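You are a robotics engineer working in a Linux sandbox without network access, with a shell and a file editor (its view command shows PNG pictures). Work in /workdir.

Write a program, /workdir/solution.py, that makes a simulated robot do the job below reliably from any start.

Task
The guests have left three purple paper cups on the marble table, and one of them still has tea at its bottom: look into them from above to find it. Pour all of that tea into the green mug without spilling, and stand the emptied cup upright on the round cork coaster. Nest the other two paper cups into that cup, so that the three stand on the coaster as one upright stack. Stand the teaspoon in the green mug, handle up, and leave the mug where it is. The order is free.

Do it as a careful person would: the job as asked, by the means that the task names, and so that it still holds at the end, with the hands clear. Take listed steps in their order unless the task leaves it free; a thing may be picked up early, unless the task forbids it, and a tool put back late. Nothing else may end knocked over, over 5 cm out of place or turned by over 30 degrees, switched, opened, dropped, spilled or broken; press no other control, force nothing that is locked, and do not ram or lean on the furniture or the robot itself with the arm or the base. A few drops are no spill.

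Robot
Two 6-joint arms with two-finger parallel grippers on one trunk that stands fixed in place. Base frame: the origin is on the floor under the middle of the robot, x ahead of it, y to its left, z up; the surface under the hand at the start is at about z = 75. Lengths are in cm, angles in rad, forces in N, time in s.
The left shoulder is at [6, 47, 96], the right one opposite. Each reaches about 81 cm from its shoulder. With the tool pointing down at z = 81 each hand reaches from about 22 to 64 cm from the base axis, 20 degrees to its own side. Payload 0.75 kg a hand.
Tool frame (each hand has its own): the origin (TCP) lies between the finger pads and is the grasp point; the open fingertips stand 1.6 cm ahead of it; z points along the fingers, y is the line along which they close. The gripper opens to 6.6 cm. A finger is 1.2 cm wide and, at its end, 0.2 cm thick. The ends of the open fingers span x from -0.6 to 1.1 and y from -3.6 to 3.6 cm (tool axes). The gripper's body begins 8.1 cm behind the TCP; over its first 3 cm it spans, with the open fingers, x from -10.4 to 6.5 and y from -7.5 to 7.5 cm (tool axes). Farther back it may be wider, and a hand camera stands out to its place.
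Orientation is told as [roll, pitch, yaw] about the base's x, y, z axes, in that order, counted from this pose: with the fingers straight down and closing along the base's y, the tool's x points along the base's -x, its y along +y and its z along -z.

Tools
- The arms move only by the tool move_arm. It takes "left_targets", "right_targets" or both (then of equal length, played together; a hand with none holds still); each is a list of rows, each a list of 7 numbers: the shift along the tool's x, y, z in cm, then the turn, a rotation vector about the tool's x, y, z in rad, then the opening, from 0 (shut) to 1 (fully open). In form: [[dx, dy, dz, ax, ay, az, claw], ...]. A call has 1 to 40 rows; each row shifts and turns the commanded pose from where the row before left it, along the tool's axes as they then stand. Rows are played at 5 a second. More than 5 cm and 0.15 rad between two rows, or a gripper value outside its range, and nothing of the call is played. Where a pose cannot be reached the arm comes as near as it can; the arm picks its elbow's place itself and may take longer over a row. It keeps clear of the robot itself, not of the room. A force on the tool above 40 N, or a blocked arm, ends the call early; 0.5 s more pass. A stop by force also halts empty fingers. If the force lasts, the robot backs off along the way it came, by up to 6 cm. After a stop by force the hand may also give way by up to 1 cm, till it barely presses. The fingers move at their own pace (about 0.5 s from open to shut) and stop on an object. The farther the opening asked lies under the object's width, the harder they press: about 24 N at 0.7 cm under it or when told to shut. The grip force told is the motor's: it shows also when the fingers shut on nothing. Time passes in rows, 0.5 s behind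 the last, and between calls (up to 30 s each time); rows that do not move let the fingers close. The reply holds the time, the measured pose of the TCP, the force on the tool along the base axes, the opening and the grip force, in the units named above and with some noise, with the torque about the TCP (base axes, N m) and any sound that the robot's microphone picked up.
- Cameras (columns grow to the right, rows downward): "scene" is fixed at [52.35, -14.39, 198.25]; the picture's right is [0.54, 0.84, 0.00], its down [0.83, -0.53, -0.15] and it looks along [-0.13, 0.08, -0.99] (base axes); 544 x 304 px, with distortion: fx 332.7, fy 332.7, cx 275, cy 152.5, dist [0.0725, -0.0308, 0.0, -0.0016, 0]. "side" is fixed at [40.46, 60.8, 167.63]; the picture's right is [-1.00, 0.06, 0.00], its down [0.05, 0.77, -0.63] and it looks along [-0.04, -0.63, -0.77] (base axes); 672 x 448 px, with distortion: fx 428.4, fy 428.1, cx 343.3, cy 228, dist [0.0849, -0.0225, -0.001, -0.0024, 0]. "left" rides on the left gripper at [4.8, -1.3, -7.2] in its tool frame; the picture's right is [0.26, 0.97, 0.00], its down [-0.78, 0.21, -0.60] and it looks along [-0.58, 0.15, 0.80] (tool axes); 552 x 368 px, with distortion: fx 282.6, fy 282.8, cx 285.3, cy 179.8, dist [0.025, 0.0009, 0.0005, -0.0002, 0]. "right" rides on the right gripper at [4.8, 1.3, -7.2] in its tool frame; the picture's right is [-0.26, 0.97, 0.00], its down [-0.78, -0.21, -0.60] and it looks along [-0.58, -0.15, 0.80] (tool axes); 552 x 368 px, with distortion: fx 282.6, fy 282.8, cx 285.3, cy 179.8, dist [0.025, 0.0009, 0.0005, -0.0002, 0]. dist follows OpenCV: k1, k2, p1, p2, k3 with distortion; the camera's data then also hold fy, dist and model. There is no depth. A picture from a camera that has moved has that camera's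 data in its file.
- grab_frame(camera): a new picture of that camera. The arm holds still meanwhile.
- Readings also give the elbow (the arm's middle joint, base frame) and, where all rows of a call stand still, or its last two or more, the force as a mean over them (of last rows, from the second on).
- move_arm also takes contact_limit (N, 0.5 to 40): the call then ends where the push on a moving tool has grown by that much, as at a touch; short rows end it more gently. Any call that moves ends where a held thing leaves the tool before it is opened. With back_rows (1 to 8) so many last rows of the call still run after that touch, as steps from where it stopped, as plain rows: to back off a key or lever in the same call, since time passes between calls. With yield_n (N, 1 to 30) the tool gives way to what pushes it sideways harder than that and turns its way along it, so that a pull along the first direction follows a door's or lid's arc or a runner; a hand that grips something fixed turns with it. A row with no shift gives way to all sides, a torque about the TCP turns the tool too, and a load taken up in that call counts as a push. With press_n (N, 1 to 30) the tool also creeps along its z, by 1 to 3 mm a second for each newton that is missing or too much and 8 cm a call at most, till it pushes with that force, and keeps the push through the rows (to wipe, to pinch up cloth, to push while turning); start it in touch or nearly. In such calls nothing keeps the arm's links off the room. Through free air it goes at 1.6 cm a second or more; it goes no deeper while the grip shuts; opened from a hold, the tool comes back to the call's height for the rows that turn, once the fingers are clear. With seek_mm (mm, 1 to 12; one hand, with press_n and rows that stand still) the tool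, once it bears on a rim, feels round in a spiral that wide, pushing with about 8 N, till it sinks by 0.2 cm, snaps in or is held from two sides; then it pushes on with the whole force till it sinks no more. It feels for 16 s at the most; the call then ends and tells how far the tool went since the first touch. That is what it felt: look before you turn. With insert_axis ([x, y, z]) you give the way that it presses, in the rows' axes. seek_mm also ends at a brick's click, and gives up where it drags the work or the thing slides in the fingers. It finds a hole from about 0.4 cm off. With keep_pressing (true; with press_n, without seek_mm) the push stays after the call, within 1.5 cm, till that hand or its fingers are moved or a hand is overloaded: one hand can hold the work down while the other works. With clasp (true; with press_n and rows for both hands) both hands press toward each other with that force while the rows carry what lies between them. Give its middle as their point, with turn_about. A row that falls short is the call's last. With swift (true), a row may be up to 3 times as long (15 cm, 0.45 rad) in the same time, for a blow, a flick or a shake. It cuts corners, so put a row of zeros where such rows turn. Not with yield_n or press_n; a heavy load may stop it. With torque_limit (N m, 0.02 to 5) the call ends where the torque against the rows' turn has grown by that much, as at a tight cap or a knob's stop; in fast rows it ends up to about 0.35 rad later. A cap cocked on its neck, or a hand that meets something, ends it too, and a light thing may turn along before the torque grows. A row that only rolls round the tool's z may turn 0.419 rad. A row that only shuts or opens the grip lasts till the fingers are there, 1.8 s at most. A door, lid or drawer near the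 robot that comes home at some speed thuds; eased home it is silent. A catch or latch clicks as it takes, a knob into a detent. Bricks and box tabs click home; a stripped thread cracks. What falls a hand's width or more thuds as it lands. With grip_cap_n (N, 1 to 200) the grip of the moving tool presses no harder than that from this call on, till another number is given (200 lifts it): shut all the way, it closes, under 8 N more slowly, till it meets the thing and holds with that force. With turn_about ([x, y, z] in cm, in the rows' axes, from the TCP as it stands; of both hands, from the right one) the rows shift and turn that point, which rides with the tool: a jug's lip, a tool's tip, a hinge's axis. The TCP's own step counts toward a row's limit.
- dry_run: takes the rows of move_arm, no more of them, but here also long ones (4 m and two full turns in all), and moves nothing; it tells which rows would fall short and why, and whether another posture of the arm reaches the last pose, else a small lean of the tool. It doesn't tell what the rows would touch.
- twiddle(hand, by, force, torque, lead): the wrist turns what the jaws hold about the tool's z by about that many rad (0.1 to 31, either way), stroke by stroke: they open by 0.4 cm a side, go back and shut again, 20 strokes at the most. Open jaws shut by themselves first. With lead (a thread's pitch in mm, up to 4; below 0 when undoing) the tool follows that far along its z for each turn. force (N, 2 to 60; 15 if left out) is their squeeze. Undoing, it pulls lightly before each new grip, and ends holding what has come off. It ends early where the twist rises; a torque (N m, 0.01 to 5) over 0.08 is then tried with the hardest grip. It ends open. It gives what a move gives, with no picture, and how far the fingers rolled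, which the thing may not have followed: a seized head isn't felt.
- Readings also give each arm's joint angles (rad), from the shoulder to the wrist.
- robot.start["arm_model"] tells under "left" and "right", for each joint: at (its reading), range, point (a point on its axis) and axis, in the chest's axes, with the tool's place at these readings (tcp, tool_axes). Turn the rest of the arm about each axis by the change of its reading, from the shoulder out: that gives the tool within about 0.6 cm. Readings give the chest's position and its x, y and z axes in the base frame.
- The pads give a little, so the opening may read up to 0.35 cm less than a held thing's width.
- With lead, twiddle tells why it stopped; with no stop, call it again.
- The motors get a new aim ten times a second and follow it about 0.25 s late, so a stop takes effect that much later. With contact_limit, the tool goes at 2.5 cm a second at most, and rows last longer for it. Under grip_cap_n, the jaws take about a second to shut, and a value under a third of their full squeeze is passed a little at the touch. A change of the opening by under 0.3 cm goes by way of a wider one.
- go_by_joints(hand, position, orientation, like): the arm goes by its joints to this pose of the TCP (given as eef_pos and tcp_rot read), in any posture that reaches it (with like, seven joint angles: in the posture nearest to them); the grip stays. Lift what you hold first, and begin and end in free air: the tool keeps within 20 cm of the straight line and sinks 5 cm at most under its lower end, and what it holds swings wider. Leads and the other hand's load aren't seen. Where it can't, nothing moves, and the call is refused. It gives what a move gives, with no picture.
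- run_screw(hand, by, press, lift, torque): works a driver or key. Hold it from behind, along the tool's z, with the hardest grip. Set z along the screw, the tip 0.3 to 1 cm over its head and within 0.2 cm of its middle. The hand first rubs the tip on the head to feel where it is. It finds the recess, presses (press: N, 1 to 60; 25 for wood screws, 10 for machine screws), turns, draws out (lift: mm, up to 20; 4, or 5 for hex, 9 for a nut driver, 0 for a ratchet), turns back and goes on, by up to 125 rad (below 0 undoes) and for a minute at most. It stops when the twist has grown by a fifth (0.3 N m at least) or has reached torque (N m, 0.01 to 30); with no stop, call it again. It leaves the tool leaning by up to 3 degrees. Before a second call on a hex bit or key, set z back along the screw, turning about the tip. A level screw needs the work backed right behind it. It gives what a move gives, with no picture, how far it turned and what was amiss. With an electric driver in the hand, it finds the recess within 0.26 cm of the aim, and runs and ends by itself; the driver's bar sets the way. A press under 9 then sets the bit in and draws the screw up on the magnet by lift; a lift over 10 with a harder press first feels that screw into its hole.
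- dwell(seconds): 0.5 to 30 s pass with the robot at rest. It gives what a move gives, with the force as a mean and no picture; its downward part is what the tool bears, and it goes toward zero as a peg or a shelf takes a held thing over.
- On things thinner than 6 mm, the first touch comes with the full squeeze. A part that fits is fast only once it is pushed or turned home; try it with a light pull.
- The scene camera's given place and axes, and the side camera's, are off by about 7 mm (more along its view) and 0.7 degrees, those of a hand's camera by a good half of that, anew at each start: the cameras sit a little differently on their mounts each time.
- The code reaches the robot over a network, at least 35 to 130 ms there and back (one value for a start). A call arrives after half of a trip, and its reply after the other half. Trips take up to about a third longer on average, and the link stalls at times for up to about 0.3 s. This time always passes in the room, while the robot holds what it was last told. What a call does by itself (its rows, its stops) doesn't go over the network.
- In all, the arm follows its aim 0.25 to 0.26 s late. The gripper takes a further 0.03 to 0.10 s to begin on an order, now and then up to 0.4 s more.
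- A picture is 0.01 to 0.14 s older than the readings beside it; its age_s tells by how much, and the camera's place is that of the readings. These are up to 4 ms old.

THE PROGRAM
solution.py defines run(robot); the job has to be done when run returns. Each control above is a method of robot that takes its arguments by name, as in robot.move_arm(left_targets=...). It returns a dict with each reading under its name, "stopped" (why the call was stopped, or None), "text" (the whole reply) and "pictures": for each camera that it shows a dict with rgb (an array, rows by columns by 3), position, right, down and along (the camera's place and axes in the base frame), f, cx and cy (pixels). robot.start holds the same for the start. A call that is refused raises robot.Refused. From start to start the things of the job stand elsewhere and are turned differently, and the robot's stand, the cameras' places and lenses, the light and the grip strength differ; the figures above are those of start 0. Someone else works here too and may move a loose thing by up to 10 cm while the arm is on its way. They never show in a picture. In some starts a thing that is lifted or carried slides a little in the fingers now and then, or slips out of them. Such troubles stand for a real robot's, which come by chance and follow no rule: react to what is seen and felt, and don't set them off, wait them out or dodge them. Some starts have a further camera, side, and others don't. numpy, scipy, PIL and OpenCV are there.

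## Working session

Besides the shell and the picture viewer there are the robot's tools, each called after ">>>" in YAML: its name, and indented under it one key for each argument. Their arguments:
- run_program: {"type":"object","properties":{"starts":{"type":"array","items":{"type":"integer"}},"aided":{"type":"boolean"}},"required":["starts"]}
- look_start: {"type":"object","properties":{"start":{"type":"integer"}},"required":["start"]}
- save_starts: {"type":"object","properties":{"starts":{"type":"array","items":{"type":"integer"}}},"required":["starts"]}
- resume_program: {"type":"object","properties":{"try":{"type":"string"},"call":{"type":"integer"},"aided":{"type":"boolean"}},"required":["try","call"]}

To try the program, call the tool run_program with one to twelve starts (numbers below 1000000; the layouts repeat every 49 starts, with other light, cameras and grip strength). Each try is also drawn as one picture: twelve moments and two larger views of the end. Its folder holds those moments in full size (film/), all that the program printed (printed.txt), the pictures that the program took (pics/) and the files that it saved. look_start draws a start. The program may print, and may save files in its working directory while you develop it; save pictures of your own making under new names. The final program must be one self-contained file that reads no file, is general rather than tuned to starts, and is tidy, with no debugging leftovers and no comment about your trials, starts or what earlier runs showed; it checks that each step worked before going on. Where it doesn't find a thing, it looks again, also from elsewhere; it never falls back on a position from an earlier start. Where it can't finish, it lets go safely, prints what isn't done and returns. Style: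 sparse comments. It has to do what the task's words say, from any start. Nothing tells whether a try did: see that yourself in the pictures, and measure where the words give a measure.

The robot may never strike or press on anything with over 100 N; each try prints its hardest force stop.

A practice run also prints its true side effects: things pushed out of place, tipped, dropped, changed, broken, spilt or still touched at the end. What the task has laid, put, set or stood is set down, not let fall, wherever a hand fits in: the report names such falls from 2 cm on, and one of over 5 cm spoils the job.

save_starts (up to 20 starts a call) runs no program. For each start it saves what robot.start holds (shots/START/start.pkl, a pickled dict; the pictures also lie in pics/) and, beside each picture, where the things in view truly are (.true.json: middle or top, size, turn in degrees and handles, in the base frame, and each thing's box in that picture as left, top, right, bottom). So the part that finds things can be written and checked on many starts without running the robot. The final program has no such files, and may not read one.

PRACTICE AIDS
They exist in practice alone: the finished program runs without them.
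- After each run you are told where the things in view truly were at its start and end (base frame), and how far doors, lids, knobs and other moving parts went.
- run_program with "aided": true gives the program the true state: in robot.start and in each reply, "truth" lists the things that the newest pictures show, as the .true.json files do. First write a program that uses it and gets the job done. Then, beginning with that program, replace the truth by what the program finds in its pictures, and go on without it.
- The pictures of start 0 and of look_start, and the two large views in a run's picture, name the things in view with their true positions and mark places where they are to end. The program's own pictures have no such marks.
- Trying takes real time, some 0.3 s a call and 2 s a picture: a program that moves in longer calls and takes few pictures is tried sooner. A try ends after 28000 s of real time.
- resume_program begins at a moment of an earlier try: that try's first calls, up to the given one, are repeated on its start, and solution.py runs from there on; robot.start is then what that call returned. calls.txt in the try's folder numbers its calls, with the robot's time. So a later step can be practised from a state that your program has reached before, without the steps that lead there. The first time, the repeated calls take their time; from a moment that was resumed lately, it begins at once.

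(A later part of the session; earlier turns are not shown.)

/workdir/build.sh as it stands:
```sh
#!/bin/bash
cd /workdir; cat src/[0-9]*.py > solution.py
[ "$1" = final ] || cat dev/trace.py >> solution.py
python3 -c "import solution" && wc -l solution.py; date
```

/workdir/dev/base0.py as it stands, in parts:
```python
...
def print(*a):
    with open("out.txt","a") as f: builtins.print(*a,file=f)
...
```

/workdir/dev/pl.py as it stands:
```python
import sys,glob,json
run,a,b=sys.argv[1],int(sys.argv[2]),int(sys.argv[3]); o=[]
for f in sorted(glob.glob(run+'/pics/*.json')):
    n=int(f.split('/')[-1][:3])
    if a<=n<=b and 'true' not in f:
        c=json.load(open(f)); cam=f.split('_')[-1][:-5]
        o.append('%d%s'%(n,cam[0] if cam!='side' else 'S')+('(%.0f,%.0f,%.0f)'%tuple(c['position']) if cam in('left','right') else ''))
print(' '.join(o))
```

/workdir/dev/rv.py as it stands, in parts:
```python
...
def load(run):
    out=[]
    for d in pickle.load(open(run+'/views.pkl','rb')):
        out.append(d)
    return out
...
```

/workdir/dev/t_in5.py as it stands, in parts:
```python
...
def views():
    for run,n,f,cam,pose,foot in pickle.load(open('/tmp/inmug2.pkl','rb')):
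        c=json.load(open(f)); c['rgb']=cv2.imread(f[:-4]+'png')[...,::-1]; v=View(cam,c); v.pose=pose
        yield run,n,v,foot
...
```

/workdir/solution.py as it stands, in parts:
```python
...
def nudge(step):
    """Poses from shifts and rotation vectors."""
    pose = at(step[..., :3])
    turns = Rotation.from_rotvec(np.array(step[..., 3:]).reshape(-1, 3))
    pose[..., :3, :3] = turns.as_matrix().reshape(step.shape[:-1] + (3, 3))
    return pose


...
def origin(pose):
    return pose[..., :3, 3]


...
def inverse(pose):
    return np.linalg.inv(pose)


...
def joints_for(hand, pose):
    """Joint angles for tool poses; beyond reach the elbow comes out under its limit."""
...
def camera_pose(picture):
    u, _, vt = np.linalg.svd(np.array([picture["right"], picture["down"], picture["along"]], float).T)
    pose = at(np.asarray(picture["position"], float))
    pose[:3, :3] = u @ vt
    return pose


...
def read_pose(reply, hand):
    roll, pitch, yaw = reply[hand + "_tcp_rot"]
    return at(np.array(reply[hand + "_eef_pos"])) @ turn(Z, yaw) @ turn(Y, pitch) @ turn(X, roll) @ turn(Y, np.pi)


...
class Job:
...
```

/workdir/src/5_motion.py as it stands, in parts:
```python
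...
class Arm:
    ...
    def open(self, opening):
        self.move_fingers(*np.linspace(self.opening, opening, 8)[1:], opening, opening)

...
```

View /workdir/v/s46_a.png

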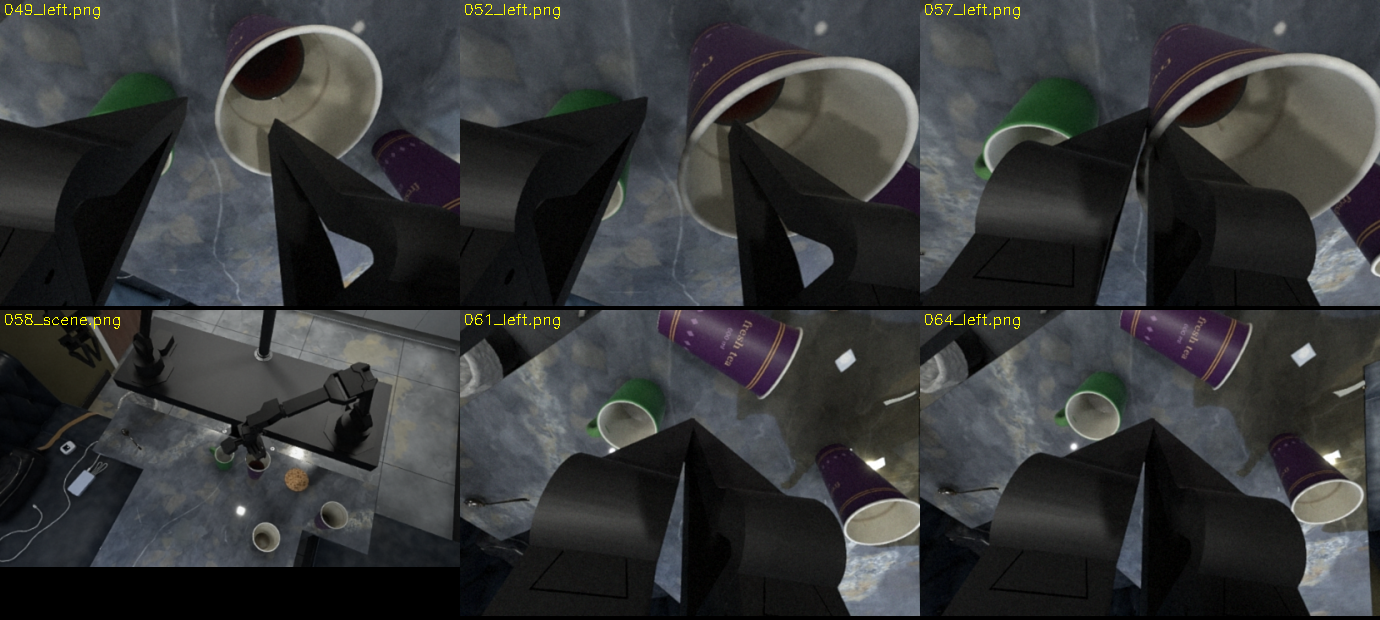

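```bash
cd /workdir && ./build.sh && cat >> solution.py <<'EOF'
_NOSIDE=lambda st:False
MOST_SETBACKS=0
def _stop(s): raise SystemExit
_po=Job.pour
def _pour(s):
    try: _po(s)
    except Setback as e: print('Setback',e)
    raise RuntimeError('stop after pour')
Job.pour=_pour
EOF
grep -l "left the tool" runs/*/out.txt runs/*/printed.txt | tr '\n' ' '
```

```text
1914 solution.py
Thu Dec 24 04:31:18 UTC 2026
runs/009_start4/out.txt runs/010_start17/out.txt runs/058_start3065/out.txt runs/061_start5068/out.txt runs/068_start5103/out.txt runs/009_start4/printed.txt runs/010_start17/printed.txt runs/046_start40/printed.txt runs/057_start3065/printed.txt runs/058_start3065/printed.txt runs/060_start5060/printed.txt runs/062_start5103/printed.txt runs/062_start5107/printed.txt runs/062_start5115/printed.txt runs/068_start5103/printed.txt runs/071_start46/printed.txt runs/071_start7008/printed.txt 
```

>>> run_program:
  starts: [46]
  aided: true

```text
start 46: the program ran to its end; ended at 140 s after 73 calls; force stops 0; side effects: cup near tipped; cup near is still touched; picture: runs/072_start46/film.png
truly, at the start (base frame, cm): used paper cup middle [35.8, 15.3, 82.7], turned -120.0 degrees; mug middle [34.4, -0.4, 79.7], turned -101.0 degrees; coaster top [31.5, 32.7, 75.6], turned 66.0 degrees; used paper cup middle [59.8, 26.5, 82.7], turned 87.0 degrees; used paper cup middle [44.5, 46.3, 82.7], turned -6.0 degrees; cup far top [59.8, 26.5, 75.9], turned 87.0 degrees; teaspoon middle [39.5, -41.3, 75.7], turned -116.0 degrees; mug green top [34.8, 1.4, 75.7], turned -101.0 degrees; coaster middle [31.5, 32.7, 75.3], turned 66.0 degrees
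truly, at the end (base frame, cm): used paper cup middle [29.9, -7.6, 87.6], turned -83.0 degrees; mug middle [34.4, -0.4, 79.7], turned -101.0 degrees; coaster top [31.5, 32.7, 75.6], turned 66.0 degrees; used paper cup middle [59.8, 26.5, 82.7], turned 87.0 degrees; cup near top [27.6, -12.3, 83.2], turned -83.0 degrees; used paper cup middle [44.5, 46.3, 82.7], turned -6.0 degrees; cup far top [59.8, 26.5, 75.9], turned 87.0 degrees; teaspoon middle [39.5, -41.3, 75.7], turned -116.0 degrees; mug green top [34.8, 1.4, 75.7], turned -101.0 degrees; coaster middle [31.5, 32.7, 75.3], turned 66.0 degrees
CRASH ^^^^^^^^^^^^^^^^^^^^^^^^^^^^^^^^^^
  File "solution.py", line 1856, in g
    try: r=f(*a,**k)
           ~^^^^^^^^
  File "solution.py", line 1784, in work_through
    step()
    ~~~~^^
  File "solution.py", line 1922, in _pour
    raise RuntimeError('stop after pour')
RuntimeError: stop after pour
```

```bash
cd /workdir && ./build.sh final >/dev/null; sed -n '/> pour/,$p' runs/072_start46/out.txt | head -40 | cut -c1-200; python3 dev/pl.py runs/072_start46 44 70; python3 - <<'EOF'
import pickle,numpy as np
L=pickle.load(open('runs/072_start46/log.pkl','rb'))
for i,(n,kw,r) in enumerate(L):
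    if 38<=i<=50 and n=='move_arm':
        rows=np.array(kw.get('left_targets',kw.get('right_targets')))
        print(i,r['time'],len(rows),'maxstep %.2f maxturn %.3f'%(np.linalg.norm(rows[:,:3],axis=1).max(),np.linalg.norm(rows[:,3:6],axis=1).max()),r['left_eef_pos'],r['left_tcp_rot'],r['left_opening'],r['left_gripper_force'],r['left_ft_force'])
EOF
```

```text
 35    76   > pour
 35    76    > pick cup 
 35    76     plan ('left', 'lean -0.00')
 37    82     settle left [-0.14 -0.04 -0.23] -> [-0.14 -0.04 -0.23] 0 q [1.0 0.3 1.5 -0.1 1.3 0.2] F [-7 11 -0]
 38    82     sight left cup True [35.7 15.3 75.0] err [-0.10 -0.03] sur 0.7 seen 0.78 sup 1.00 
 39    85     settle left [-0.18 -0.02 -0.02] -> [-0.18 -0.02 -0.02] 0 q [1.0 0.4 1.6 -0.1 1.2 0.2] F [0 -2 6]
 40    85     sight left cup True [35.7 15.3 75.0] err [-0.10 -0.04] sur 0.9 seen 0.64 sup 0.97 
 43    91     settle left [-0.21 0.09 -1.16] -> [0.03 0.00 0.06] 1 q [1.0 0.4 1.6 -0.1 1.2 0.2] F [1 -1 -10]
 44    91     in hand: pinch [-4.16 -0.25 13.96] turned [-0.9 -0.4 0.1] tilt 1.0 true 1 err [-0.00 -0.02 0.07] open 0.16 23.4
 44    91    > bring 
 45    91     sight scene cup True [59.8 26.4 75.0] err [-0.04 -0.06] sur 0.3 seen 1.00 sup 1.00 
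 45    91     sight scene cup True [44.5 46.3 75.0] err [0.01 -0.03] sur 0.4 seen 1.00 sup 1.00 
 45    91     sight scene mug True [34.7 1.4 75.0] err [-0.09 -0.07] sur 1.0 seen 0.71 sup 0.99 
 45    91     sight scene coaster True [31.4 32.7 75.0] err [-0.06 0.03] sur 0.7 seen 1.00 sup 0.96 
 47    98     in hand: pinch [-4.24 -0.25 14.44] turned [-0.0 -0.2 0.7] tilt 49.5 true 50 err [-0.11 -0.04 -0.04] open 0.16 23.5
 48    98     sight left mug None [34.7 1.4 75.0] err [-0.10 -0.07]  
 49    98     sight scene mug True [34.7 1.4 75.0] err [-0.10 -0.06] sur 1.2 seen 0.66 sup 1.00 
 52   102    settle left [0.32 0.09 0.42] -> [0.03 -0.00 0.04] 2 q [0.9 0.6 1.2 0.8 1.1 0.1] F [-3 4 2]
 53   102    in hand: pinch [-4.22 -0.25 14.47] turned [-0.1 -0.2 0.6] tilt 49.9 true 50 err [-0.11 -0.02 -0.05] open 0.16 23.2
 55   107    settle left [0.15 0.08 -1.18] -> [-0.25 0.22 -0.37] 1 q [0.8 0.6 1.3 1.0 1.1 -0.1] F [8 -10 -7]
 56   107    in hand: pinch [-4.24 -0.25 14.19] turned [-2.6 -0.6 0.4] tilt 57.5 true 58 err [-0.15 -0.06 -0.04] open 0.12 23.4
 57   107    sight left mug None [34.7 1.4 75.0] err [-0.10 -0.06]  
 58   107    sight scene mug None [34.7 1.4 75.0] err [-0.10 -0.06]  
 59   107    sight side mug True [34.7 1.4 75.0] err [-0.10 -0.06] sur 0.5 seen 0.69 sup 0.97 
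 61   113    settle left [-0.12 -0.11 0.85] -> [0.06 0.03 0.40] 1 q [0.8 0.6 1.3 1.2 1.2 -0.3] F [-14 12 0]
 62   113    in hand: pinch [-4.22 -0.25 14.24] turned [-1.2 -0.5 0.1] tilt 65.7 true 66 err [-0.09 -0.13 -0.10] open 0.12 23.3
 63   118    settle left [0.19 -0.11 0.58] -> [0.19 -0.11 0.58] 0 q [0.8 0.7 1.4 1.3 1.2 -0.4] F [1 -2 4]
 64   118    in hand: pinch [-4.19 -0.25 14.13] turned [-1.3 -0.0 -0.3] tilt 73.4 true 74 err [-0.03 -0.11 0.02] open 0.12 22.9
 66   123    settle left [0.25 -0.04 0.76] -> [0.04 -0.01 -0.03] 1 q [0.7 0.7 1.4 1.4 1.3 -0.5] F [-6 5 4]
 67   123    in hand: pinch [-4.18 -0.25 14.15] turned [-0.9 0.4 -0.3] tilt 80.7 true 81 err [-0.08 -0.23 -0.04] open 0.07 23.0
 68   127    settle left [0.05 0.03 -0.00] -> [0.05 0.03 -0.00] 0 q [0.7 0.7 1.4 1.5 1.4 -0.6] F [-4 2 6]
 69   127    in hand: pinch [-4.21 -0.25 14.06] turned [-1.2 1.1 0.2] tilt 89.3 true 89 err [-0.01 -0.17 0.08] open 0.07 23.6
 70   131    settle left [-0.01 -0.02 -0.00] -> [-0.01 -0.02 -0.00] 0 q [0.6 0.8 1.4 1.7 1.6 -0.7] F [-14 8 6]
 71   131    in hand: pinch [-4.22 -0.25 14.14] turned [-0.2 0.2 -0.4] tilt 101.5 true 101 err [-0.08 -0.29 0.04] open 0.07 22.8
 73   140  Traceback (most recent call last):
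  File "solution.py", line 1910, in run
    try: _run(_Robot(robot))
         ~~~~^^^^^^^^^^^^^^^
  File "solution.py", line 1804, in run
    job.work_through(job.next_cup_step, job.take_stock)
44l(42,50,107) 49l(28,14,101) 52l(28,14,96) 57l(28,14,99) 58s 61l(29,0,102) 62l(29,0,102) 63s 67l(29,0,102)
39 85.0 9 maxstep 0.70 maxturn 0.010 [32.65, 12.06, 88.99] [0.086, 0.012, -0.803] 4.0 0.1 [0.2, -1.9, 5.8]
41 87.3 8 maxstep 0.00 maxturn 0.000 [32.7, 12.09, 88.8] [0.089, 0.012, -0.803] 0.16 23.5 [2.2, -2.5, 6.8]
42 89.2 7 maxstep 1.03 maxturn 0.016 [32.62, 12.17, 90.66] [0.091, 0.034, -0.799] 0.16 22.9 [1.5, -1.2, -11.2]
43 90.6 4 maxstep 0.41 maxturn 0.011 [32.87, 12.07, 91.89] [0.083, 0.007, -0.812] 0.16 23.4 [0.7, -1.4, -9.7]
46 98.3 29 maxstep 2.04 maxturn 0.060 [31.26, -6.03, 96.39] [-0.789, -0.039, -0.536] 0.16 23.5 [2.4, -1.0, 4.5]
50 100.1 3 maxstep 0.68 maxturn 0.012 [31.14, -5.9, 96.11] [-0.79, -0.035, -0.544] 0.16 23.1 [8.3, -11.6, -0.4]
```

```bash
cd /workdir && for r in 009_start4 010_start17 058_start3065 061_start5068 068_start5103; do echo == $r; grep -B4 -m1 "left the tool" runs/$r/out.txt | cut -c1-190; done; ls runs | grep -E "2021|start40$"; cat runs/*start2021/printed.txt | head -5;  cat runs/046_start40/printed.txt runs/060_start5060/printed.txt runs/062_start51{03,07,15,18}/printed.txt | cut -c1-120
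```

```text
== 009_start4
180   333     spoon grip 0.74 believed [40.7 -32.3 75.9] tilt -0 ('true', '[40.3 -32.6 75.7]', 121.0, 12, [74.7, 76.7])
181   335     spoon grip 0.7 believed [40.4 -32.4 78.2] tilt -0 ('true', '[40.0 -32.8 78.0]', 121.0, 13, [76.9, 79.0])
181   335    > put 
181   335     > bring 
183   338      !! move_arm stopped in row 11 (right hand): the held thing left the tool; the commanded pose is now the measured one ['stopped in row 11 (right hand): the held thing left the 
== 010_start17
176   348     settle right [-0.21 0.09 -0.10] -> [-0.21 0.09 -0.10] 0 q [0.1 0.8 1.4 0.1 1.5 0.1] F [-6 0 6]
177   348     handle ('[41.7 -40.0]', 177) -> ('[43.3 -39.7]', 173) 0.59 ('true', '[41.4 -40.4 75.7]', 176.0, 0, [75.0, 76.4])
183   355     feel_down want 76.68 at 76.71 aimed 76.70 F [-13 -0 4]
184   358     spoon grip 0.64 26.5 believed [41.5 -40.1 75.8] tilt -1 ('true', '[41.4 -40.5 75.7]', 176.0, 3, [74.9, 76.5])
185   361     !! move_arm stopped in row 8 (right hand): the held thing left the tool; the commanded pose is now the measured one ['stopped in row 8 (right hand): the held thing left the too
== 058_start3065
205   377    > put 
205   377     > bring 
206   377      sight scene mug True [44.7 -3.4 75.0] err [0.51 -0.26] sur 0.8 seen 1.00 sup 0.92 
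206   377      sight scene cup True [29.0 25.5 78.4] err [0.43 -0.14] sur 0.8 seen 1.00 sup 0.95 ([78.5, 94.0], 0)
207   380      !! move_arm stopped in row 10 (right hand): the held thing left the tool; the commanded pose is now the measured one ['stopped in row 10 (right hand): the held thing left the 
== 061_start5068
189   341     settle right [0.25 0.09 0.04] -> [-0.00 -0.01 0.07] 2 q [-0.1 0.2 2.5 0.9 0.6 0.7] F [-8 2 3]
190   341     handle ('[30.1 -42.0]', -90) -> ('[30.2 -41.9]', -90) 8.91 ('true', '[30.5 -41.7 75.7]', -90.0, 0, [75.0, 76.4])
200   352     feel_down want 76.70 at 76.64 aimed 76.64 F [-4 1 3]
201   354     spoon grip 0.64 33.2 believed [30.4 -42.1 75.6] tilt 0 ('true', '[30.6 -41.7 75.7]', -90.0, 3, [74.9, 76.6])
202   356     !! move_arm stopped in row 8 (right hand): the held thing left the tool; the commanded pose is now the measured one ['stopped in row 8 (right hand): the held thing left the too
== 068_start5103
 56   106    in hand: pinch [-4.29 0.25 16.31] turned [1.8 -2.4 -1.0] tilt 55.2 true 52 err [0.54 0.25 0.54] open 0.33 33.2
 57   106    sight right mug None [30.7 -24.6 75.0] err [0.14 0.08]  
 58   106    sight scene mug None [30.7 -24.6 75.0] err [0.14 0.08]  
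 59   106    sight side mug True [30.8 -24.6 75.0] err [0.14 0.08] sur 0.6 seen 0.53 sup 1.00 
 60   111    !! move_arm stopped in row 17 (right hand): the held thing left the tool; the commanded pose is now the measured one ['stopped in row 17 (right hand): the held thing left the to
046_start40
055_start2021
056_start2021
057_start2021
Setback: the cup is not in the fingers
Setback: the cup is not in the fingers
Setback: the cup is not in the fingers
Setback: the cup is not in the fingers
Setback: the cup is not in the fingers
Setback: the right arm stopped early: stopped in row 9 (right hand): the held thing left the tool; the commanded pose is
All done.
Setback: the right arm stopped early: stopped in row 10 (right hand): the held thing left the tool; the commanded pose i
All done.
Setback: the right arm stopped early: stopped in row 14 (right hand): the held thing left the tool; the commanded pose i
Setback: the teaspoon's handle is not in the fingers
All done.
Setback: the right arm stopped early: stopped in row 11 (right hand): the held thing left the tool; the commanded pose i
All done.
Setback: the right arm stopped early: stopped in row 14 (right hand): the held thing left the tool; the commanded pose i
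Setback: the right arm stopped early: stopped in row 9 (right hand): the held thing left the tool; the commanded pose is
All done.
Setback: the cup slides out of the fingers
All done.
```

```bash
cd /workdir && python3 - <<'EOF'
import pickle,numpy as np,json
from solution import *
np.set_printoptions(precision=1,suppress=True,linewidth=150)
L=pickle.load(open('runs/072_start46/log.pkl','rb'))
V=pickle.load(open('runs/072_start46/views.pkl','rb'))
grip=[v for v in V if v['n']==45][0]['grip']
mount=inverse(read_pose(L[0][2],'left'))@camera_pose(L[0][2]['pictures']['left'])
P=read_pose(L[43][2],'left')
for i,row in enumerate(np.array(L[46][1]['left_targets'])):
    P=P@nudge(row[:6]); C=P@grip
    print(i+1,'cam',origin(P@mount),'foot',origin(C),'tilt %.0f'%np.degrees(np.arccos(C[2,2])),'q',np.round(joints_for('left',P),2).tolist())
for n in (57,61,64):
    c=json.load(open('runs/071_start46/pics/%03d_left.json'%n)); T=camera_pose(c)@inverse(mount); C=T@grip
    print(n,origin(camera_pose(c)),'foot',origin(C),'tilt %.0f'%np.degrees(np.arccos(C[2,2])),np.round(joints_for('left',T),2).tolist())
EOF
sed -n '/> pour/,/left the tool/p' runs/068_start5103/out.txt | grep -v sight | cut -c1-160; grep -A12 "left the tool" runs/068_start5103/out.txt | head -24 | cut -c1-170
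```

```text
1 cam [28.2 14.5 99.6] foot [35.5 15.3 78.4] tilt 1 q [0.95, 0.35, 1.56, -0.09, 1.26, 0.16]
2 cam [ 28.   15.1 100.7] foot [35.3 15.9 79.5] tilt 1 q [0.95, 0.32, 1.56, -0.09, 1.29, 0.15]
3 cam [ 27.8  15.8 102.7] foot [35.1 16.5 81.4] tilt 1 q [0.94, 0.28, 1.55, -0.08, 1.33, 0.14]
4 cam [ 27.6  16.6 104.5] foot [34.9 17.2 83.2] tilt 1 q [0.93, 0.24, 1.55, -0.08, 1.37, 0.13]
5 cam [ 27.4  17.3 106.3] foot [34.7 18.  85.1] tilt 1 q [0.92, 0.2, 1.54, -0.08, 1.42, 0.11]
6 cam [ 27.2  18.1 108.1] foot [34.5 18.7 86.9] tilt 1 q [0.92, 0.17, 1.52, -0.08, 1.47, 0.1]
7 cam [ 27.   18.9 110. ] foot [34.3 19.4 88.7] tilt 1 q [0.91, 0.14, 1.5, -0.08, 1.52, 0.09]
8 cam [ 27.   18.  109.6] foot [33.4 18.4 88. ] tilt 4 q [0.91, 0.17, 1.48, -0.04, 1.53, 0.1]
9 cam [ 27.   16.9 109.4] foot [32.5 16.5 87.7] tilt 7 q [0.91, 0.19, 1.45, 0.02, 1.52, 0.12]
10 cam [ 26.9  15.7 109.4] foot [31.7 14.5 87.4] tilt 10 q [0.91, 0.22, 1.42, 0.07, 1.51, 0.14]
11 cam [ 26.8  14.6 109.3] foot [30.8 12.6 87.3] tilt 13 q [0.9, 0.24, 1.4, 0.13, 1.5, 0.15]
12 cam [ 26.8  13.4 109.3] foot [30.  10.5 87.3] tilt 16 q [0.9, 0.26, 1.37, 0.18, 1.49, 0.17]
13 cam [ 26.7  12.3 109.4] foot [29.3  8.5 87.4] tilt 20 q [0.9, 0.29, 1.34, 0.24, 1.49, 0.18]
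14 cam [ 26.8  11.1 109.5] foot [28.7  6.4 87.6] tilt 23 q [0.9, 0.31, 1.31, 0.29, 1.47, 0.2]
15 cam [ 26.8   9.9 109.6] foot [28.1  4.3 87.9] tilt 26 q [0.9, 0.34, 1.28, 0.35, 1.46, 0.21]
16 cam [ 26.9   8.7 109.8] foot [27.6  2.1 88.3] tilt 29 q [0.9, 0.36, 1.24, 0.4, 1.45, 0.23]
17 cam [ 27.    7.5 110. ] foot [27.2  0.  88.8] tilt 32 q [0.9, 0.39, 1.21, 0.45, 1.43, 0.24]
18 cam [ 27.2   6.4 110.2] foot [26.9 -2.1 89.4] tilt 35 q [0.9, 0.41, 1.17, 0.5, 1.42, 0.26]
19 cam [ 27.4   5.2 110.5] foot [26.7 -4.3 90.1] tilt 39 q [0.9, 0.44, 1.14, 0.55, 1.4, 0.27]
20 cam [ 27.6   4.  110.7] foot [26.5 -6.4 90.9] tilt 42 q [0.9, 0.47, 1.1, 0.6, 1.38, 0.28]
21 cam [ 27.9   2.9 111.1] foot [26.5 -8.5 91.8] tilt 45 q [0.9, 0.49, 1.06, 0.65, 1.36, 0.3]
22 cam [ 28.2   1.8 111.4] foot [ 26.5 -10.6  92.7] tilt 48 q [0.9, 0.52, 1.01, 0.7, 1.34, 0.31]
23 cam [ 28.3   1.4 109.8] foot [ 26.4 -11.2  91.3] tilt 49 q [0.9, 0.54, 1.04, 0.72, 1.31, 0.28]
24 cam [ 28.5   1.1 107.8] foot [ 26.4 -11.6  89.3] tilt 49 q [0.9, 0.56, 1.08, 0.74, 1.27, 0.23]
25 cam [ 28.6   0.8 105.8] foot [ 26.4 -11.9  87.4] tilt 50 q [0.9, 0.58, 1.12, 0.76, 1.23, 0.19]
26 cam [ 28.7   0.5 103.8] foot [ 26.5 -12.3  85.5] tilt 50 q [0.9, 0.6, 1.14, 0.78, 1.19, 0.15]
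27 cam [ 28.8   0.2 101.8] foot [ 26.5 -12.6  83.6] tilt 50 q [0.9, 0.63, 1.16, 0.8, 1.16, 0.11]
28 cam [ 28.9   0.1 100.5] foot [ 26.5 -12.8  82.3] tilt 50 q [0.91, 0.65, 1.17, 0.81, 1.14, 0.08]
29 cam [28.9 -0.  99.9] foot [ 26.5 -13.   81.6] tilt 51 q [0.91, 0.66, 1.17, 0.82, 1.13, 0.07]
57 [28.2 14.2 99. ] foot [35.5 15.  77.7] tilt 1 [0.95, 0.36, 1.55, -0.09, 1.25, 0.17]
61 [ 26.6  16.7 111. ] foot [31.9 15.5 89.2] tilt 9 [0.9, 0.17, 1.42, 0.05, 1.54, 0.13]
64 [ 26.3  17.1 114.3] foot [31.9 15.7 92.5] tilt 9 [0.91, 0.15, 1.34, 0.05, 1.63, 0.13]
 35    75   > pour
 35    75    > pick cup 
 35    75     plan ('right', 'lean -0.00')
 37    81     settle right [0.03 -0.21 -0.11] -> [0.03 -0.21 -0.11] 0 q [1.0 0.5 1.2 -0.1 1.3 -0.9] F [-13 -18 -2]
 39    84     settle right [0.05 0.03 0.05] -> [0.05 0.03 0.05] 0 q [1.0 0.6 1.3 -0.1 1.2 -0.9] F [4 4 7]
 43    90     settle right [-0.14 -0.21 -1.54] -> [-0.09 0.13 -0.09] 1 q [1.0 0.6 1.2 -0.1 1.3 -0.9] F [-2 -1 -11]
 44    90     in hand: pinch [-4.18 0.25 14.08] turned [-0.4 -0.7 -1.7] tilt 0.4 true 1 err [0.30 0.19 0.01] open 0.12 33.1
 44    90    > bring 
 47    98     in hand: pinch [-4.28 0.25 15.98] turned [3.4 -1.1 -2.1] tilt 49.6 true 45 err [0.48 0.33 0.90] open 0.33 32.9
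 53   103    settle right [0.21 0.19 0.77] -> [0.07 -0.02 0.14] 2 q [0.5 0.0 2.1 0.9 1.1 -0.3] F [-6 -6 -1]
 54   103    in hand: pinch [-4.37 0.25 16.42] turned [-1.3 -2.8 0.7] tilt 47.1 true 45 err [0.38 0.23 0.47] open 0.33 32.8
 55   106    settle right [-0.12 -0.07 -0.12] -> [-0.12 -0.07 -0.12] 0 q [0.4 0.0 2.2 1.1 1.2 -0.6] F [-2 2 3]
 56   106    in hand: pinch [-4.29 0.25 16.31] turned [1.8 -2.4 -1.0] tilt 55.2 true 52 err [0.54 0.25 0.54] open 0.33 33.2
 60   111    !! move_arm stopped in row 17 (right hand): the held thing left the tool; the commanded pose is now the measured one ['stopped in row 17 (right han
 74   132   > pour
 74   132    > pick cup 
 74   132     plan ('right', 'lean -0.00')
 76   140     settle right [0.11 -0.05 0.02] -> [0.11 -0.05 0.02] 0 q [1.2 0.2 1.8 -0.1 1.2 -0.3] F [2 3 7]
 79   144     settle right [0.14 0.15 0.12] -> [-0.05 0.03 -0.19] 1 q [1.2 0.2 1.9 -0.1 1.0 -0.3] F [4 12 -0]
 83   150     settle right [-0.06 -0.25 -0.96] -> [0.02 0.03 -0.03] 1 q [1.2 0.2 1.8 -0.1 1.1 -0.3] F [-0 -2 -12]
 84   150     in hand: pinch [-4.12 0.25 14.08] turned [0.1 -0.5 -1.1] tilt 0.3 true 0 err [0.26 0.15 -0.04] open 0.09 32.7
 84   150    > bring 
 88   162     in hand: pinch [-4.28 0.25 14.35] turned [-2.0 0.7 -1.3] tilt 50.9 true 51 err [0.18 0.14 -0.09] open 0.09 33.7
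 94   166    settle right [0.54 0.26 0.59] -> [-0.10 -0.13 -0.13] 2 q [0.6 -0.0 2.1 0.9 1.0 -0.3] F [-5 -2 0]
 95   166    in hand: pinch [-4.25 0.25 14.39] turned [-1.1 0.2 -0.5] tilt 50.3 true 51 err [0.15 0.10 -0.18] open 0.09 32.9
 96   169    settle right [-0.01 0.01 0.02] -> [-0.01 0.01 0.02] 0 q [0.5 0.0 2.2 1.1 1.0 -0.5] F [-2 1 2]
 97   169    in hand: pinch [-4.24 0.25 14.38] turned [-0.4 0.1 -0.1] tilt 58.1 true 59 err [0.17 0.16 -0.11] open 0.09 32.9
101   174    settle right [0.21 0.10 0.12] -> [0.21 0.10 0.12] 0 q [0.4 0.1 2.3 1.3 1.1 -0.7] F [3 4 3]
102   174    in hand: pinch [-4.28 0.25 14.34] turned [-0.1 0.2 -0.0] tilt 66.5 true 67 err [0.16 0.14 -0.10] open 0.09 32.7
103   179    settle right [0.37 0.09 0.24] -> [0.37 0.09 0.24] 0 q [0.3 0.1 2.3 1.4 1.2 -0.8] F [2 3 4]
104   179    in hand: pinch [-4.28 0.25 14.36] turned [-0.0 0.1 -0.3] tilt 73.3 true 74 err [0.17 0.16 -0.09] open 0.09 32.9
105   183    settle right [0.41 0.07 0.34] -> [0.41 0.07 0.34] 0 q [0.2 0.2 2.3 1.4 1.3 -0.9] F [-1 1 4]
106   183    in hand: pinch [-4.22 0.25 14.00] turned [-0.5 -0.6 0.3] tilt 79.9 true 80 err [0.14 0.15 -0.10] open 0.03 32.7
108   189    settle right [0.55 0.08 0.45] -> [0.03 -0.09 0.06] 1 q [0.2 0.3 2.3 1.5 1.5 -1.0] F [-2 0 6]
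109   189    in hand: pinch [-4.27 0.25 13.95] turned [-0.0 0.1 0.2] tilt 88.3 true 89 err [0.20 0.20 -0.08] open 0.0 33.0
110   193    settle right [0.08 -0.01 0.08] -> [0.08 -0.01 0.08] 0 q [0.1 0.4 2.3 1.5 1.7 -1.2] F [-7 1 6]
111   193    in hand: pinch [-4.24 0.25 14.01] turned [-0.3 0.1 0.3] tilt 101.0 true 101 err [0.13 0.24 -0.12] open 0.0 32.7
113   202   > stand_on_coaster
113   202    > bring 
115   202    > put_aside left
115   202     > bring 
119   209      in hand: pinch [-4.16 0.25 14.10] turned [-1.4 -0.9 1.3] tilt 3.0 true 2 err [0.33 0.11 -0.13] open 0.03 33.2
119   209     > set_down 
123   215      settle right [0.49 -0.84 -0.42] -> [0.03 0.02 0.08] 3 q [1.2 0.4 1.5 -0.1 1.1 -0.6] F [5 13 -4]
124   215      in hand: pinch [-4.16 0.25 14.06] turned [-0.8 -0.5 1.0] tilt 1.1 true 0 err [0.32 0.10 -0.13] open 0.0 32.9
126   219      settle right [0.02 0.39 0.72] -> [0.04 0.09 0.28] 1 q [1.2 0.4 1.5 -0.0 1.1 -0.6] F [-6 -11 -0]
126   219      > release 
127   221       ** MOVED used paper cup [29.7 -2.1 83.1] -> [(array([29.6, -1.4, 82.7]), 0)] tcp ['[29 45 118]', '[26 -3 89]']
128   225       settle right [-0.10 -0.05 -0.85] -> [-0.10 -0.05 -0.85] 0 q [1.2 0.4 1.4 -0.0 1.3 -0.7] F [-0 -2 -10]
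130   229    > pick cup 
130   229     plan ('left', 'lean -0.00')
132   236     settle left [0.09 -0.08 0.16] -> [0.09 -0.08 0.16] 0 q [1.1 0.4 1.4 -0.0 1.2 -1.5] F [-5 13 0]
135   240     settle left [0.04 -0.17 0.35] -> [-0.04 0.07 -0.15] 1 q [1.1 0.5 1.5 -0.0 1.1 -1.5] F [3 -4 6]
140   246     settle left [-0.10 0.06 -1.25] -> [-0.07 -0.05 0.16] 1 q [1.1 0.4 1.4 -0.0 1.2 -1.5] F [7 -16 -2]
141   246     in hand: pinch [-4.31 -0.25 14.51] turned [-0.6 -0.8 1.2] tilt 1.2 true 1 err [0.22 -0.02 0.28] open 0.12 32.7
141   246    > bring 
145   250     in hand: pinch [-4.35 -0.25 14.79] turned [-0.1 -0.1 0.2] tilt 1.0 true 1 err [0.17 0.03 0.02] open 0.12 33.4
147   250    > set_down 
149   254     settle left [0.26 -0.37 0.92] -> [-0.10 0.14 -0.05] 1 q [0.9 0.0 2.1 -0.0 0.9 -1.4] F [-6 10 -1]
150   254     in hand: pinch [-4.37 -0.25 14.71] turned [0.1 -0.2 -0.1] tilt 0.2 true 0 err [0.19 0.05 0.07] open 0.12 33.2
151   256     settle left [-0.10 0.10 0.15] -> [-0.10 0.10 0.15] 0 q [0.9 0.0 2.1 -0.0 0.9 -1.4] F [0 3 8]
151   256     > release 
153   262      settle left [-0.12 0.08 -0.52] -> [-0.12 0.08 -0.52] 0 q [0.9 -0.0 2.0 -0.0 1.1 -1.4] F [2 -1 -10]
157   265   > check_pour
160   274    inspect mug tea True spoon False foot [30.8 -24.6 75.0] ('true', '[35.3 -54.6 75.7]', -48.0, 0, [75.0, 76.4])
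163   283    inspect cup tea False spoon False foot [30.4 15.9 75.6] 
163   283   > nest_one
163   283    > pick cup 
163   283     plan ('left', 'lean -0.00')
165   296     ** MOVED used paper cup [49.4 30.  82.7] -> [(array([54.7, 22.1, 82.7]), 0)] tcp ['[33 46 115]', '[28 -45 116]']
168   300     settle left [-0.24 -0.22 -0.46] -> [-0.04 0.15 -0.07] 3 q [0.5 0.4 1.4 -0.1 1.3 0.0] F [-1 0 -9]
172   300     plan ('left', 'lean -0.00')
174   307     settle left [-0.17 0.01 0.70] -> [0.07 -0.05 -0.07] 1 q [0.4 0.5 1.3 0.1 1.3 -2.2] F [-20 8 -4]
176   309     settle left [0.06 -0.05 0.16] -> [0.06 -0.05 0.16] 0 q [0.4 0.5 1.4 0.1 1.2 -2.3] F [2 -1 7]
180   315     settle left [0.03 0.03 -1.18] -> [0.01 0.08 0.24] 1 q [0.4 0.5 1.3 0.1 1.2 -2.3] F [12 -5 -4]
181   315     in hand: pinch [-4.38 -0.25 14.94] turned [-0.5 1.0 0.4] tilt 1.0 true 1 err [0.09 0.23 -0.01] open 0.12 33.1
181   315    > bring 
184   321     in hand: pinch [-4.37 -0.25 15.03] turned [-0.4 -0.0 -0.1] tilt 0.7 true 1 err [0.07 -0.03 0.03] open 0.12 32.3
189   326    settle left [0.47 0.31 0.87] -> [-0.15 -0.03 -0.08] 2 q [0.8 -0.1 1.6 0.1 1.5 -2.4] F [-9 9 -8]
190   326    in hand: pinch [-4.38 -0.25 15.04] turned [-0.3 0.0 0.4] tilt 0.5 true 1 err [0.11 -0.01 0.03] open 0.12 33.3
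194   330    settle left [-0.11 -0.14 0.10] -> [-0.13 -0.01 -0.10] 1 q [0.7 -0.1 1.7 0.1 1.4 -2.4] F [6 -6 4]
195   332    settle left [-0.08 -0.03 -0.04] -> [-0.08 -0.03 -0.04] 0 q [0.8 -0.0 1.8 0.1 1.3 -2.4] F [2 0 7]
196   334    settle left [-0.18 -0.02 0.04] -> [-0.18 -0.02 0.04] 0 q [0.8 -0.0 1.9 0.1 1.1 -2.4] F [2 -0 7]
197   337    settle left [-0.16 -0.04 -0.01] -> [-0.16 -0.04 -0.01] 0 q [0.8 0.0 2.0 0.1 1.0 -2.4] F [1 0 7]
197   337    > release 
198   340     ** MOVED used paper cup [30.2 15.9 86.2] -> [(array([30.3, 15.9, 85. ]), 0)] tcp ['[30 20 93]', '[28 -45 116]']
199   343     settle left [-0.14 -0.09 -0.49] -> [-0.14 -0.09 -0.49] 0 q [0.8 -0.0 1.9 0.1 1.2 -2.4] F [-0 -1 -10]
199   343   > find_lost
202   352    inspect cup tea False spoon False foot [30.5 16.0 77.1] 
202   352   > nest_one
202   352    > pick cup 
202   352     plan ('left', 'lean -0.00')
204   357     settle left [-0.21 -0.13 -0.36] -> [-0.04 -0.24 -0.21] 1 q [0.6 0.7 1.0 0.0 1.4 -1.7] F [-10 6 -7]
208   362     settle left [0.06 -0.12 0.18] -> [-0.02 0.13 -0.09] 2 q [0.6 0.7 1.1 0.0 1.2 -1.7] F [3 -2 -1]
212   368     settle left [0.07 0.19 -0.84] -> [0.12 0.11 -0.34] 1 q [0.6 0.7 1.0 0.0 1.3 -1.7] F [17 -12 -2]
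213   368     in hand: pinch [-4.39 -0.25 14.97] turned [0.3 -0.2 0.5] tilt 0.6 true 1 err [0.23 0.13 0.04] open 0.15 32.8
213   368    > bring 
216   374     in hand: pinch [-4.38 -0.25 14.92] turned [-1.0 0.2 0.8] tilt 1.0 true 1 err [0.07 -0.00 0.01] open 0.15 33.0
222   380    settle left [0.47 0.30 0.72] -> [0.02 -0.10 -0.03] 3 q [0.9 -0.1 1.6 0.0 1.5 -1.7] F [-8 9 -10]
223   380    in hand: pinch [-4.37 -0.25 14.93] turned [-0.1 -0.1 0.1] tilt 0.4 true 0 err [0.13 -0.02 -0.03] open 0.15 32.5
229   386    settle left [0.20 0.07 0.18] -> [0.06 0.05 -0.04] 3 q [0.9 -0.1 1.7 0.0 1.4 -1.7] F [8 -10 1]
231   390    settle left [-0.00 0.02 0.28] -> [-0.10 -0.01 -0.11] 1 q [0.9 -0.1 1.8 0.0 1.3 -1.8] F [-9 10 -7]
232   392    settle left [-0.09 0.02 0.03] -> [-0.09 0.02 0.03] 0 q [0.9 -0.1 1.9 0.0 1.2 -1.8] F [1 0 7]
233   395    settle left [-0.12 0.03 -0.01] -> [-0.12 0.03 -0.01] 0 q [0.9 -0.0 2.0 0.0 1.0 -1.8] F [1 1 7]
233   395    > release 
234   398     ** MOVED used paper cup [30.3 16.  87.8] -> [(array([30.4, 15.9, 86.4]), 0)] tcp ['[28 20 95]', '[28 -45 116]']
235   401     settle left [-0.16 0.02 -0.49] -> [-0.16 0.02 -0.49] 0 q [0.9 -0.1 1.9 0.0 1.2 -1.7] F [3 -1 -10]
235   401   > find_lost
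238   408    inspect cup tea False spoon False foot [30.6 16.0 78.6] 
238   408  > work_through 
238   408   > stand_in_mug
238   408    > find
242   420     spoons z195 [('[35.1 -54.2]', -48, 0.35), ('[76.4 41.3]', -96, 0.16)] ('true', '[35.3 -54.6 75.7]', -48.0, 0, [75.0, 76.4])
243   420     spoons z164 [('[35.5 -54.3]', -47, 0.23), ('[51.5 -60.4]', 75, 0.21)] ('true', '[35.3 -54.6 75.7]', -48.0, 0, [75.0, 76.4])
243   420     > find_near 
245   426      spoons z106 [('[34.8 -54.0]', -50, 0.36), ('[56.0 -55.3]', -173, 0.18)] ('true', '[35.3 -54.6 75.7]', -48.0, 0, [75.0, 76.4])
245   426      handle ('[34.8 -54.0]', -50) -> ('[35.6 -54.5]', -48) 9.11 ('true', '[35.3 -54.6 75.7]', -48.0, 0, [75.0, 76.4])
247   430      spoons z106 [('[35.3 -54.1]', -50, 0.48), ('[54.4 -40.9]', 125, 0.16)] ('true', '[35.3 -54.6 75.7]', -48.0, 0, [75.0, 76.4])
247   430      handle ('[35.3 -54.1]', -50) -> ('[35.5 -54.4]', -48) 8.08 ('true', '[35.3 -54.6 75.7]', -48.0, 0, [75.0, 76.4])
247   430    > pick  right
249   430     spoon plan ('right', 'lean 0.10')
252   442     settle right [0.23 0.29 0.43] -> [0.01 -0.09 -0.05] 1 q [-0.2 0.2 2.4 -0.1 0.5 0.8] F [2 -1 7]
253   442     handle ('[35.5 -54.4]', -48) -> ('[35.7 -54.8]', -48) 8.93 ('true', '[35.3 -54.6 75.7]', -48.0, 0, [75.0, 76.4])
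255   445     settle right [-0.22 0.09 -0.09] -> [0.00 -0.00 -0.05] 1 q [-0.2 0.2 2.4 -0.1 0.4 0.8] F [-11 2 4]
256   445     handle ('[35.7 -54.8]', -48) -> ('[35.7 -54.8]', -48) 8.39 ('true', '[35.3 -54.6 75.7]', -48.0, 0, [75.0, 76.4])
264   453     feel_down want 76.65 at 76.92 aimed 76.92 F [-1 2 2]
265   456     spoon grip 0.63 32.9 believed [35.9 -54.9 76.0] tilt -0 ('true', '[35.2 -54.7 75.7]', -48.0, 1, [75.0, 76.5])
266   458     settle right [-0.12 -0.01 -0.27] -> [-0.12 -0.01 -0.27] 0 q [-0.2 0.2 2.4 -0.1 0.5 0.8] F [-2 2 -13]
266   458     spoon grip 0.63 32.9 believed [35.8 -54.9 78.7] tilt -0 ('true', '[35.1 -54.7 78.4]', -47.0, 3, [77.3, 79.4])
266   458    > put 
266   458     > bring 
269   464      spoon grip 0.63 33.1 believed [30.7 -24.5 93.9] tilt 76 ('true', '[30.4 -24.3 94.5]', -64.0, 80, [87.5, 101.5])
274   467     settle right [0.16 -0.54 -0.49] -> [-0.10 0.01 -0.07] 1 q [0.2 0.2 2.1 1.1 1.6 0.8] F [8 2 -3]
276   470     settle right [0.04 0.04 0.33] -> [-0.19 0.07 -0.06] 1 q [0.2 0.4 2.1 1.1 1.5 0.6] F [5 0 6]
278   474     settle right [-0.29 0.06 -0.12] -> [-0.06 -0.05 -0.11] 1 q [0.2 0.5 2.1 1.1 1.4 0.5] F [-8 -2 -3]
278   474     > release
279   477      ** MOVED teaspoon [ 30.1 -23.9  83.8] -> [(array([ 29.4, -22.7,  82.2]), 69)] tcp ['[29 45 117]', '[31 -24 86]']
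281   482     settle right [-0.06 0.02 -0.36] -> [-0.06 0.02 -0.36] 0 q [0.1 0.4 2.1 1.0 1.6 0.7] F [-2 -1 -10]
281   482   > check_mug
284   491    inspect mug tea True spoon None foot [30.8 -24.6 75.0] ('true', '[29.4 -22.7 82.2]', -62.0, 69, [75.4, 88.9])
284   491  > work_through  
284   491   > take_stock
287   494  END real 807 cpu 36 [('r cup', [30.4, 15.9, 83.3], 0, [75.6, 91.1]), ('mug', [29.2, -25.9, 79.7], 0, [75.0, 84.5]), ('r cup', [30.4, 15.9, 84.9], 0, 
 60   111    !! move_arm stopped in row 17 (right hand): the held thing left the tool; the commanded pose is now the measured one ['stopped in row 17 (right hand): the he
 60   111    SETBACK pour the right arm stopped early: stopped in row 17 (right hand): the held thing left the tool; the commanded pose is now the measured one
 60   111   > take_stock
 60   111    > recover
 62   115     settle right [-0.14 0.01 -0.34] -> [-0.14 0.01 -0.34] 0 q [0.6 -0.0 2.1 0.9 1.0 -0.2] F [-0 -0 -10]
 63   115     SETBACK see_cup the cup is not in the fingers
 64   117     settle right [-0.05 -0.04 -0.35] -> [-0.05 -0.04 -0.35] 0 q [0.6 -0.1 2.1 0.9 1.0 -0.1] F [-0 -1 -11]
 65   117     SETBACK see_cup the cup is not in the fingers
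 66   120     settle right [0.05 0.04 -0.40] -> [0.05 0.04 -0.40] 0 q [0.6 -0.1 2.0 0.8 1.1 -0.0] F [0 0 -10]
 67   120     SETBACK see_cup the cup is not in the fingers
 67   120     > release 
 69   125      settle right [-0.07 0.13 -0.39] -> [-0.07 0.13 -0.39] 0 q [0.6 -0.1 1.9 0.7 1.2 0.1] F [-0 1 -10]
 72   132   > find_lost
 74   132   > pour
```

```bash
cd /workdir && cat dev/fake.py; nproc; python3 - <<'EOF'
import glob,re,numpy as np
# how far cups were seen to slide, per hold
rows=[]
for f in sorted(glob.glob('runs/0[2-7]*/out.txt')):
    cur=None
    for l in open(f):
        if '> pick cup' in l:
            cur=[]; rows.append((f,cur))
        m=re.search(r'in hand: pinch \[\S+ \S+ (\S+)\].*open (\S+) (\S+)',l)
        if m and cur is not None: cur.append(tuple(map(float,m.groups())))
rows=[(f,np.array(c)) for f,c in rows if c]
print(len(rows),'holds in',len({f for f,_ in rows}),'runs')
for f,c in rows:
    if c[:,0].max()>15.45: print(f.split('/')[1],c[:,0].tolist(),c[:,1].tolist())
EOF
```

```text
import sys,pickle,json,glob,types,time,traceback; sys.path.insert(0,'/workdir')
import numpy as np
S=types.ModuleType('S'); exec(compile(''.join(open(f).read() for f in sorted(glob.glob('/workdir/src/[0-9]*.py'))),'/workdir/solution.py','exec'),S.__dict__)
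globals().update({k:v for k,v in S.__dict__.items() if not k.startswith('__')})
def layout(i):
    L={'cup':[]}; seen=set()
    for f in glob.glob(f'/workdir/shots/{i}/pics/*.true.json'):
        j=json.load(open(f)); j=j['things'] if isinstance(j,dict) else j
        for t in j:
            if 'centre' not in t: continue
            c=np.array(t['centre'],float); key=(t['name'],tuple(c))
            if key in seen: continue
            seen.add(key); a=np.radians(t['yaw']); c[2]=75
            if t['name']=='used paper cup': L['cup'].append(c)
            elif t['name']=='mug': L['mug']=c-1.87*np.array([np.cos(a),np.sin(a),0])
            elif t['name']=='coaster': L['coaster']=c
            elif t['name']=='teaspoon': L['spoon']=at(c)@turn(Z,a)
    L.setdefault('coaster',np.array([30,40,75.])); L['cup'].sort(key=lambda c:length(c-L['mug']))
    return L
def jiggle(L,seed):
    rng=np.random.default_rng(seed); P=L['cup']+[L['mug'],L['coaster'],L['spoon'][:3,3]]
    L['spoon'][:3,:3]=turn(Z,rng.uniform(0,7))[:3,:3]
    for p in P:
        for _ in range(50):
            a=rng.uniform(0,7); q=p+rng.uniform(3,10)*np.array([np.cos(a),np.sin(a),0])
            if q[0]>26 and min(length((q-o)[:2]) for o in P if o is not p)>12.5 and 23<min(length((q-shoulder(h))[:2]) for h in SIDE)<66: p[:]=q; break
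class Fake:
    class Refused(Exception): pass
    def __init__(s,i):
        s.start=pickle.load(open(f'/workdir/shots/{i}/start.pkl','rb')); s.r={k:v for k,v in s.start.items() if k!='pictures'}
        s.cmd={h:read_pose(s.r,h) for h in SIDE}; s.t=0; s.n=0; s.qs=[]
    def move_arm(s,**kw):
        s.n+=1
        for h in SIDE:
            rows=kw.get(h+'_targets')
            if rows is None: continue
            assert len(rows)<=40
            for r in np.array(rows):
                assert length(r[:3])<=5 and length(r[3:6])<=0.15,r
                s.cmd[h]=s.cmd[h]@nudge(r[:6]); s.t+=0.2; s.qs.append(joints_for(h,s.cmd[h]))
            s.t+=0.6
            s.r[h+'_eef_pos']=origin(s.cmd[h]); s.r[h+'_tcp_rot']=Rotation.from_matrix((s.cmd[h]@turn(Y,np.pi))[:3,:3]).as_euler('xyz')
            s.r[h+'_opening']=max(r[6]*6.6,0.5); s.r[h+'_gripper_force']=25
        s.r['stopped']=None; s.r['text']=''; s.r['time']=s.t
        return dict(s.r)
    def dwell(s,seconds): s.t+=seconds; return dict(s.r)
def stub(L):
    def find(s):
        for t,p in zip(list(s.lost),L['cup']+[L['mug'],L['coaster']]): t.stands_at(p); s.things.append(t); s.lost.remove(t)
        s.places_on_table=[t.mark for t in s.things]
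    Scene.find_lost=find; Scene.look=lambda s,c:types.SimpleNamespace(camera=c); Scene.sight_all=lambda s,v:[True]*3
    def sight(s,v,t,*k):
        if s.survey.doubt[t.mark[2]]>1: t.stands_at(t.foot+0.6*UP)
        return True
    Scene.sight=sight
    Scene.confirm=lambda s,*a,**k:0.0; SpoonHandler.finder=lambda s,*a,**k:types.SimpleNamespace(spoons=lambda:[Spoon(L['spoon'],1)],fitted=lambda p,a:Spoon(p,1)); SpoonHandler.handle_seen=lambda s,a,p:p
    def rel(s):
        P=s.arm.pose@s.grip; L['in']=P[2,3]>78; L['spoon']=at(np.r_[P[:2,3],75])@turn(Z,heading_of(P)); PL.append('sp:'+s.arm.hand[0]+'%.0f'%(10*np.arcsin(s.grip[2,0]))+('' if L['in'] else ' %s %.0f->%s %.0f over %.1f'%(s.found[:2,3].round(),np.degrees(heading_of(s.found)),P[:2,3].round(),np.degrees(heading_of(P)),overhang(apply(P,SPOON_POINTS),np.vstack([s.scene.known_table,apply(s.found,SPOON_POINTS)])).max()))); _rel(s)
    SpoonHandler.release=rel; S.shows_handle_in_tea=lambda *a:bool(L.get('in',False))
    n=[0]
    def tea(v,k,foot):
        if k=='mug': return True
        if length(foot-L['cup'][0])<1 and not n[0]: n[0]=1; return True
        return False
    S.shows_tea=tea; CupHandler.see_cup=lambda j:j.grip; Arm.settle=lambda *a,**k:None; S.JOINT_FRICTION[:]=0
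    Arm.feel_down=lambda a,h:a.move_straight(raised(a.pose,-1)); S.print=lambda *a:OUT.append(' '.join(map(str,a)))
_rel=SpoonHandler.release; OUT=[]
PL=[]
_pg=CupHandler.plan_grasp
def pg(s,cup,goal):
    r=_pg(s,cup,goal); PL.append(goal.thing.kind[:2]+':'+(r[0].hand[0]+'%.0f'%(10*abs(np.arcsin(r[1][0,2]))) if r else '-')); return r
CupHandler.plan_grasp=pg
if __name__=='__main__':
    for i in map(int,sys.argv[1:]):
        L=layout(i%100); PL.clear(); i<100 or jiggle(L,i); stub(L); r=Fake(i%100); t=time.time()
        try: OUT.clear(); run(r); res='|'.join(dict.fromkeys(OUT))
        except Setback as e: res=str(e)+' '+' '.join(x.name for x in traceback.extract_tb(e.__traceback__)[2:])
        print(i,res,' '.join(PL),'sim %.0f calls %d cpu %.0f'%(r.t,r.n,time.time()-t),L['cup'][0][:2],L['mug'][:2].round())
2
155 holds in 43 runs
052_start130 [13.98, 15.95, 16.08, 16.07, 16.04, 16.02, 16.09, 15.92, 16.23, 16.03, 16.0] [0.16, 0.27, 0.31, 0.31, 0.31, 0.27, 0.27, 0.23, 0.23, 0.23, 0.23]
056_start2021 [15.87, 15.49, 15.45, 15.34, 15.56, 15.61, 15.44, 15.51, 15.54, 15.6, 15.61] [0.38, 0.32, 0.32, 0.33, 0.33, 0.33, 0.32, 0.27, 0.27, 0.27, 0.27]
058_start3065 [14.41, 16.14, 16.18, 16.24, 16.23, 16.2, 16.26, 16.25, 16.27, 16.24, 16.28] [0.22, 0.42, 0.42, 0.42, 0.42, 0.42, 0.4, 0.36, 0.36, 0.36, 0.36]
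068_start5103 [14.08, 15.98, 16.42, 16.31] [0.12, 0.33, 0.33, 0.33]
```

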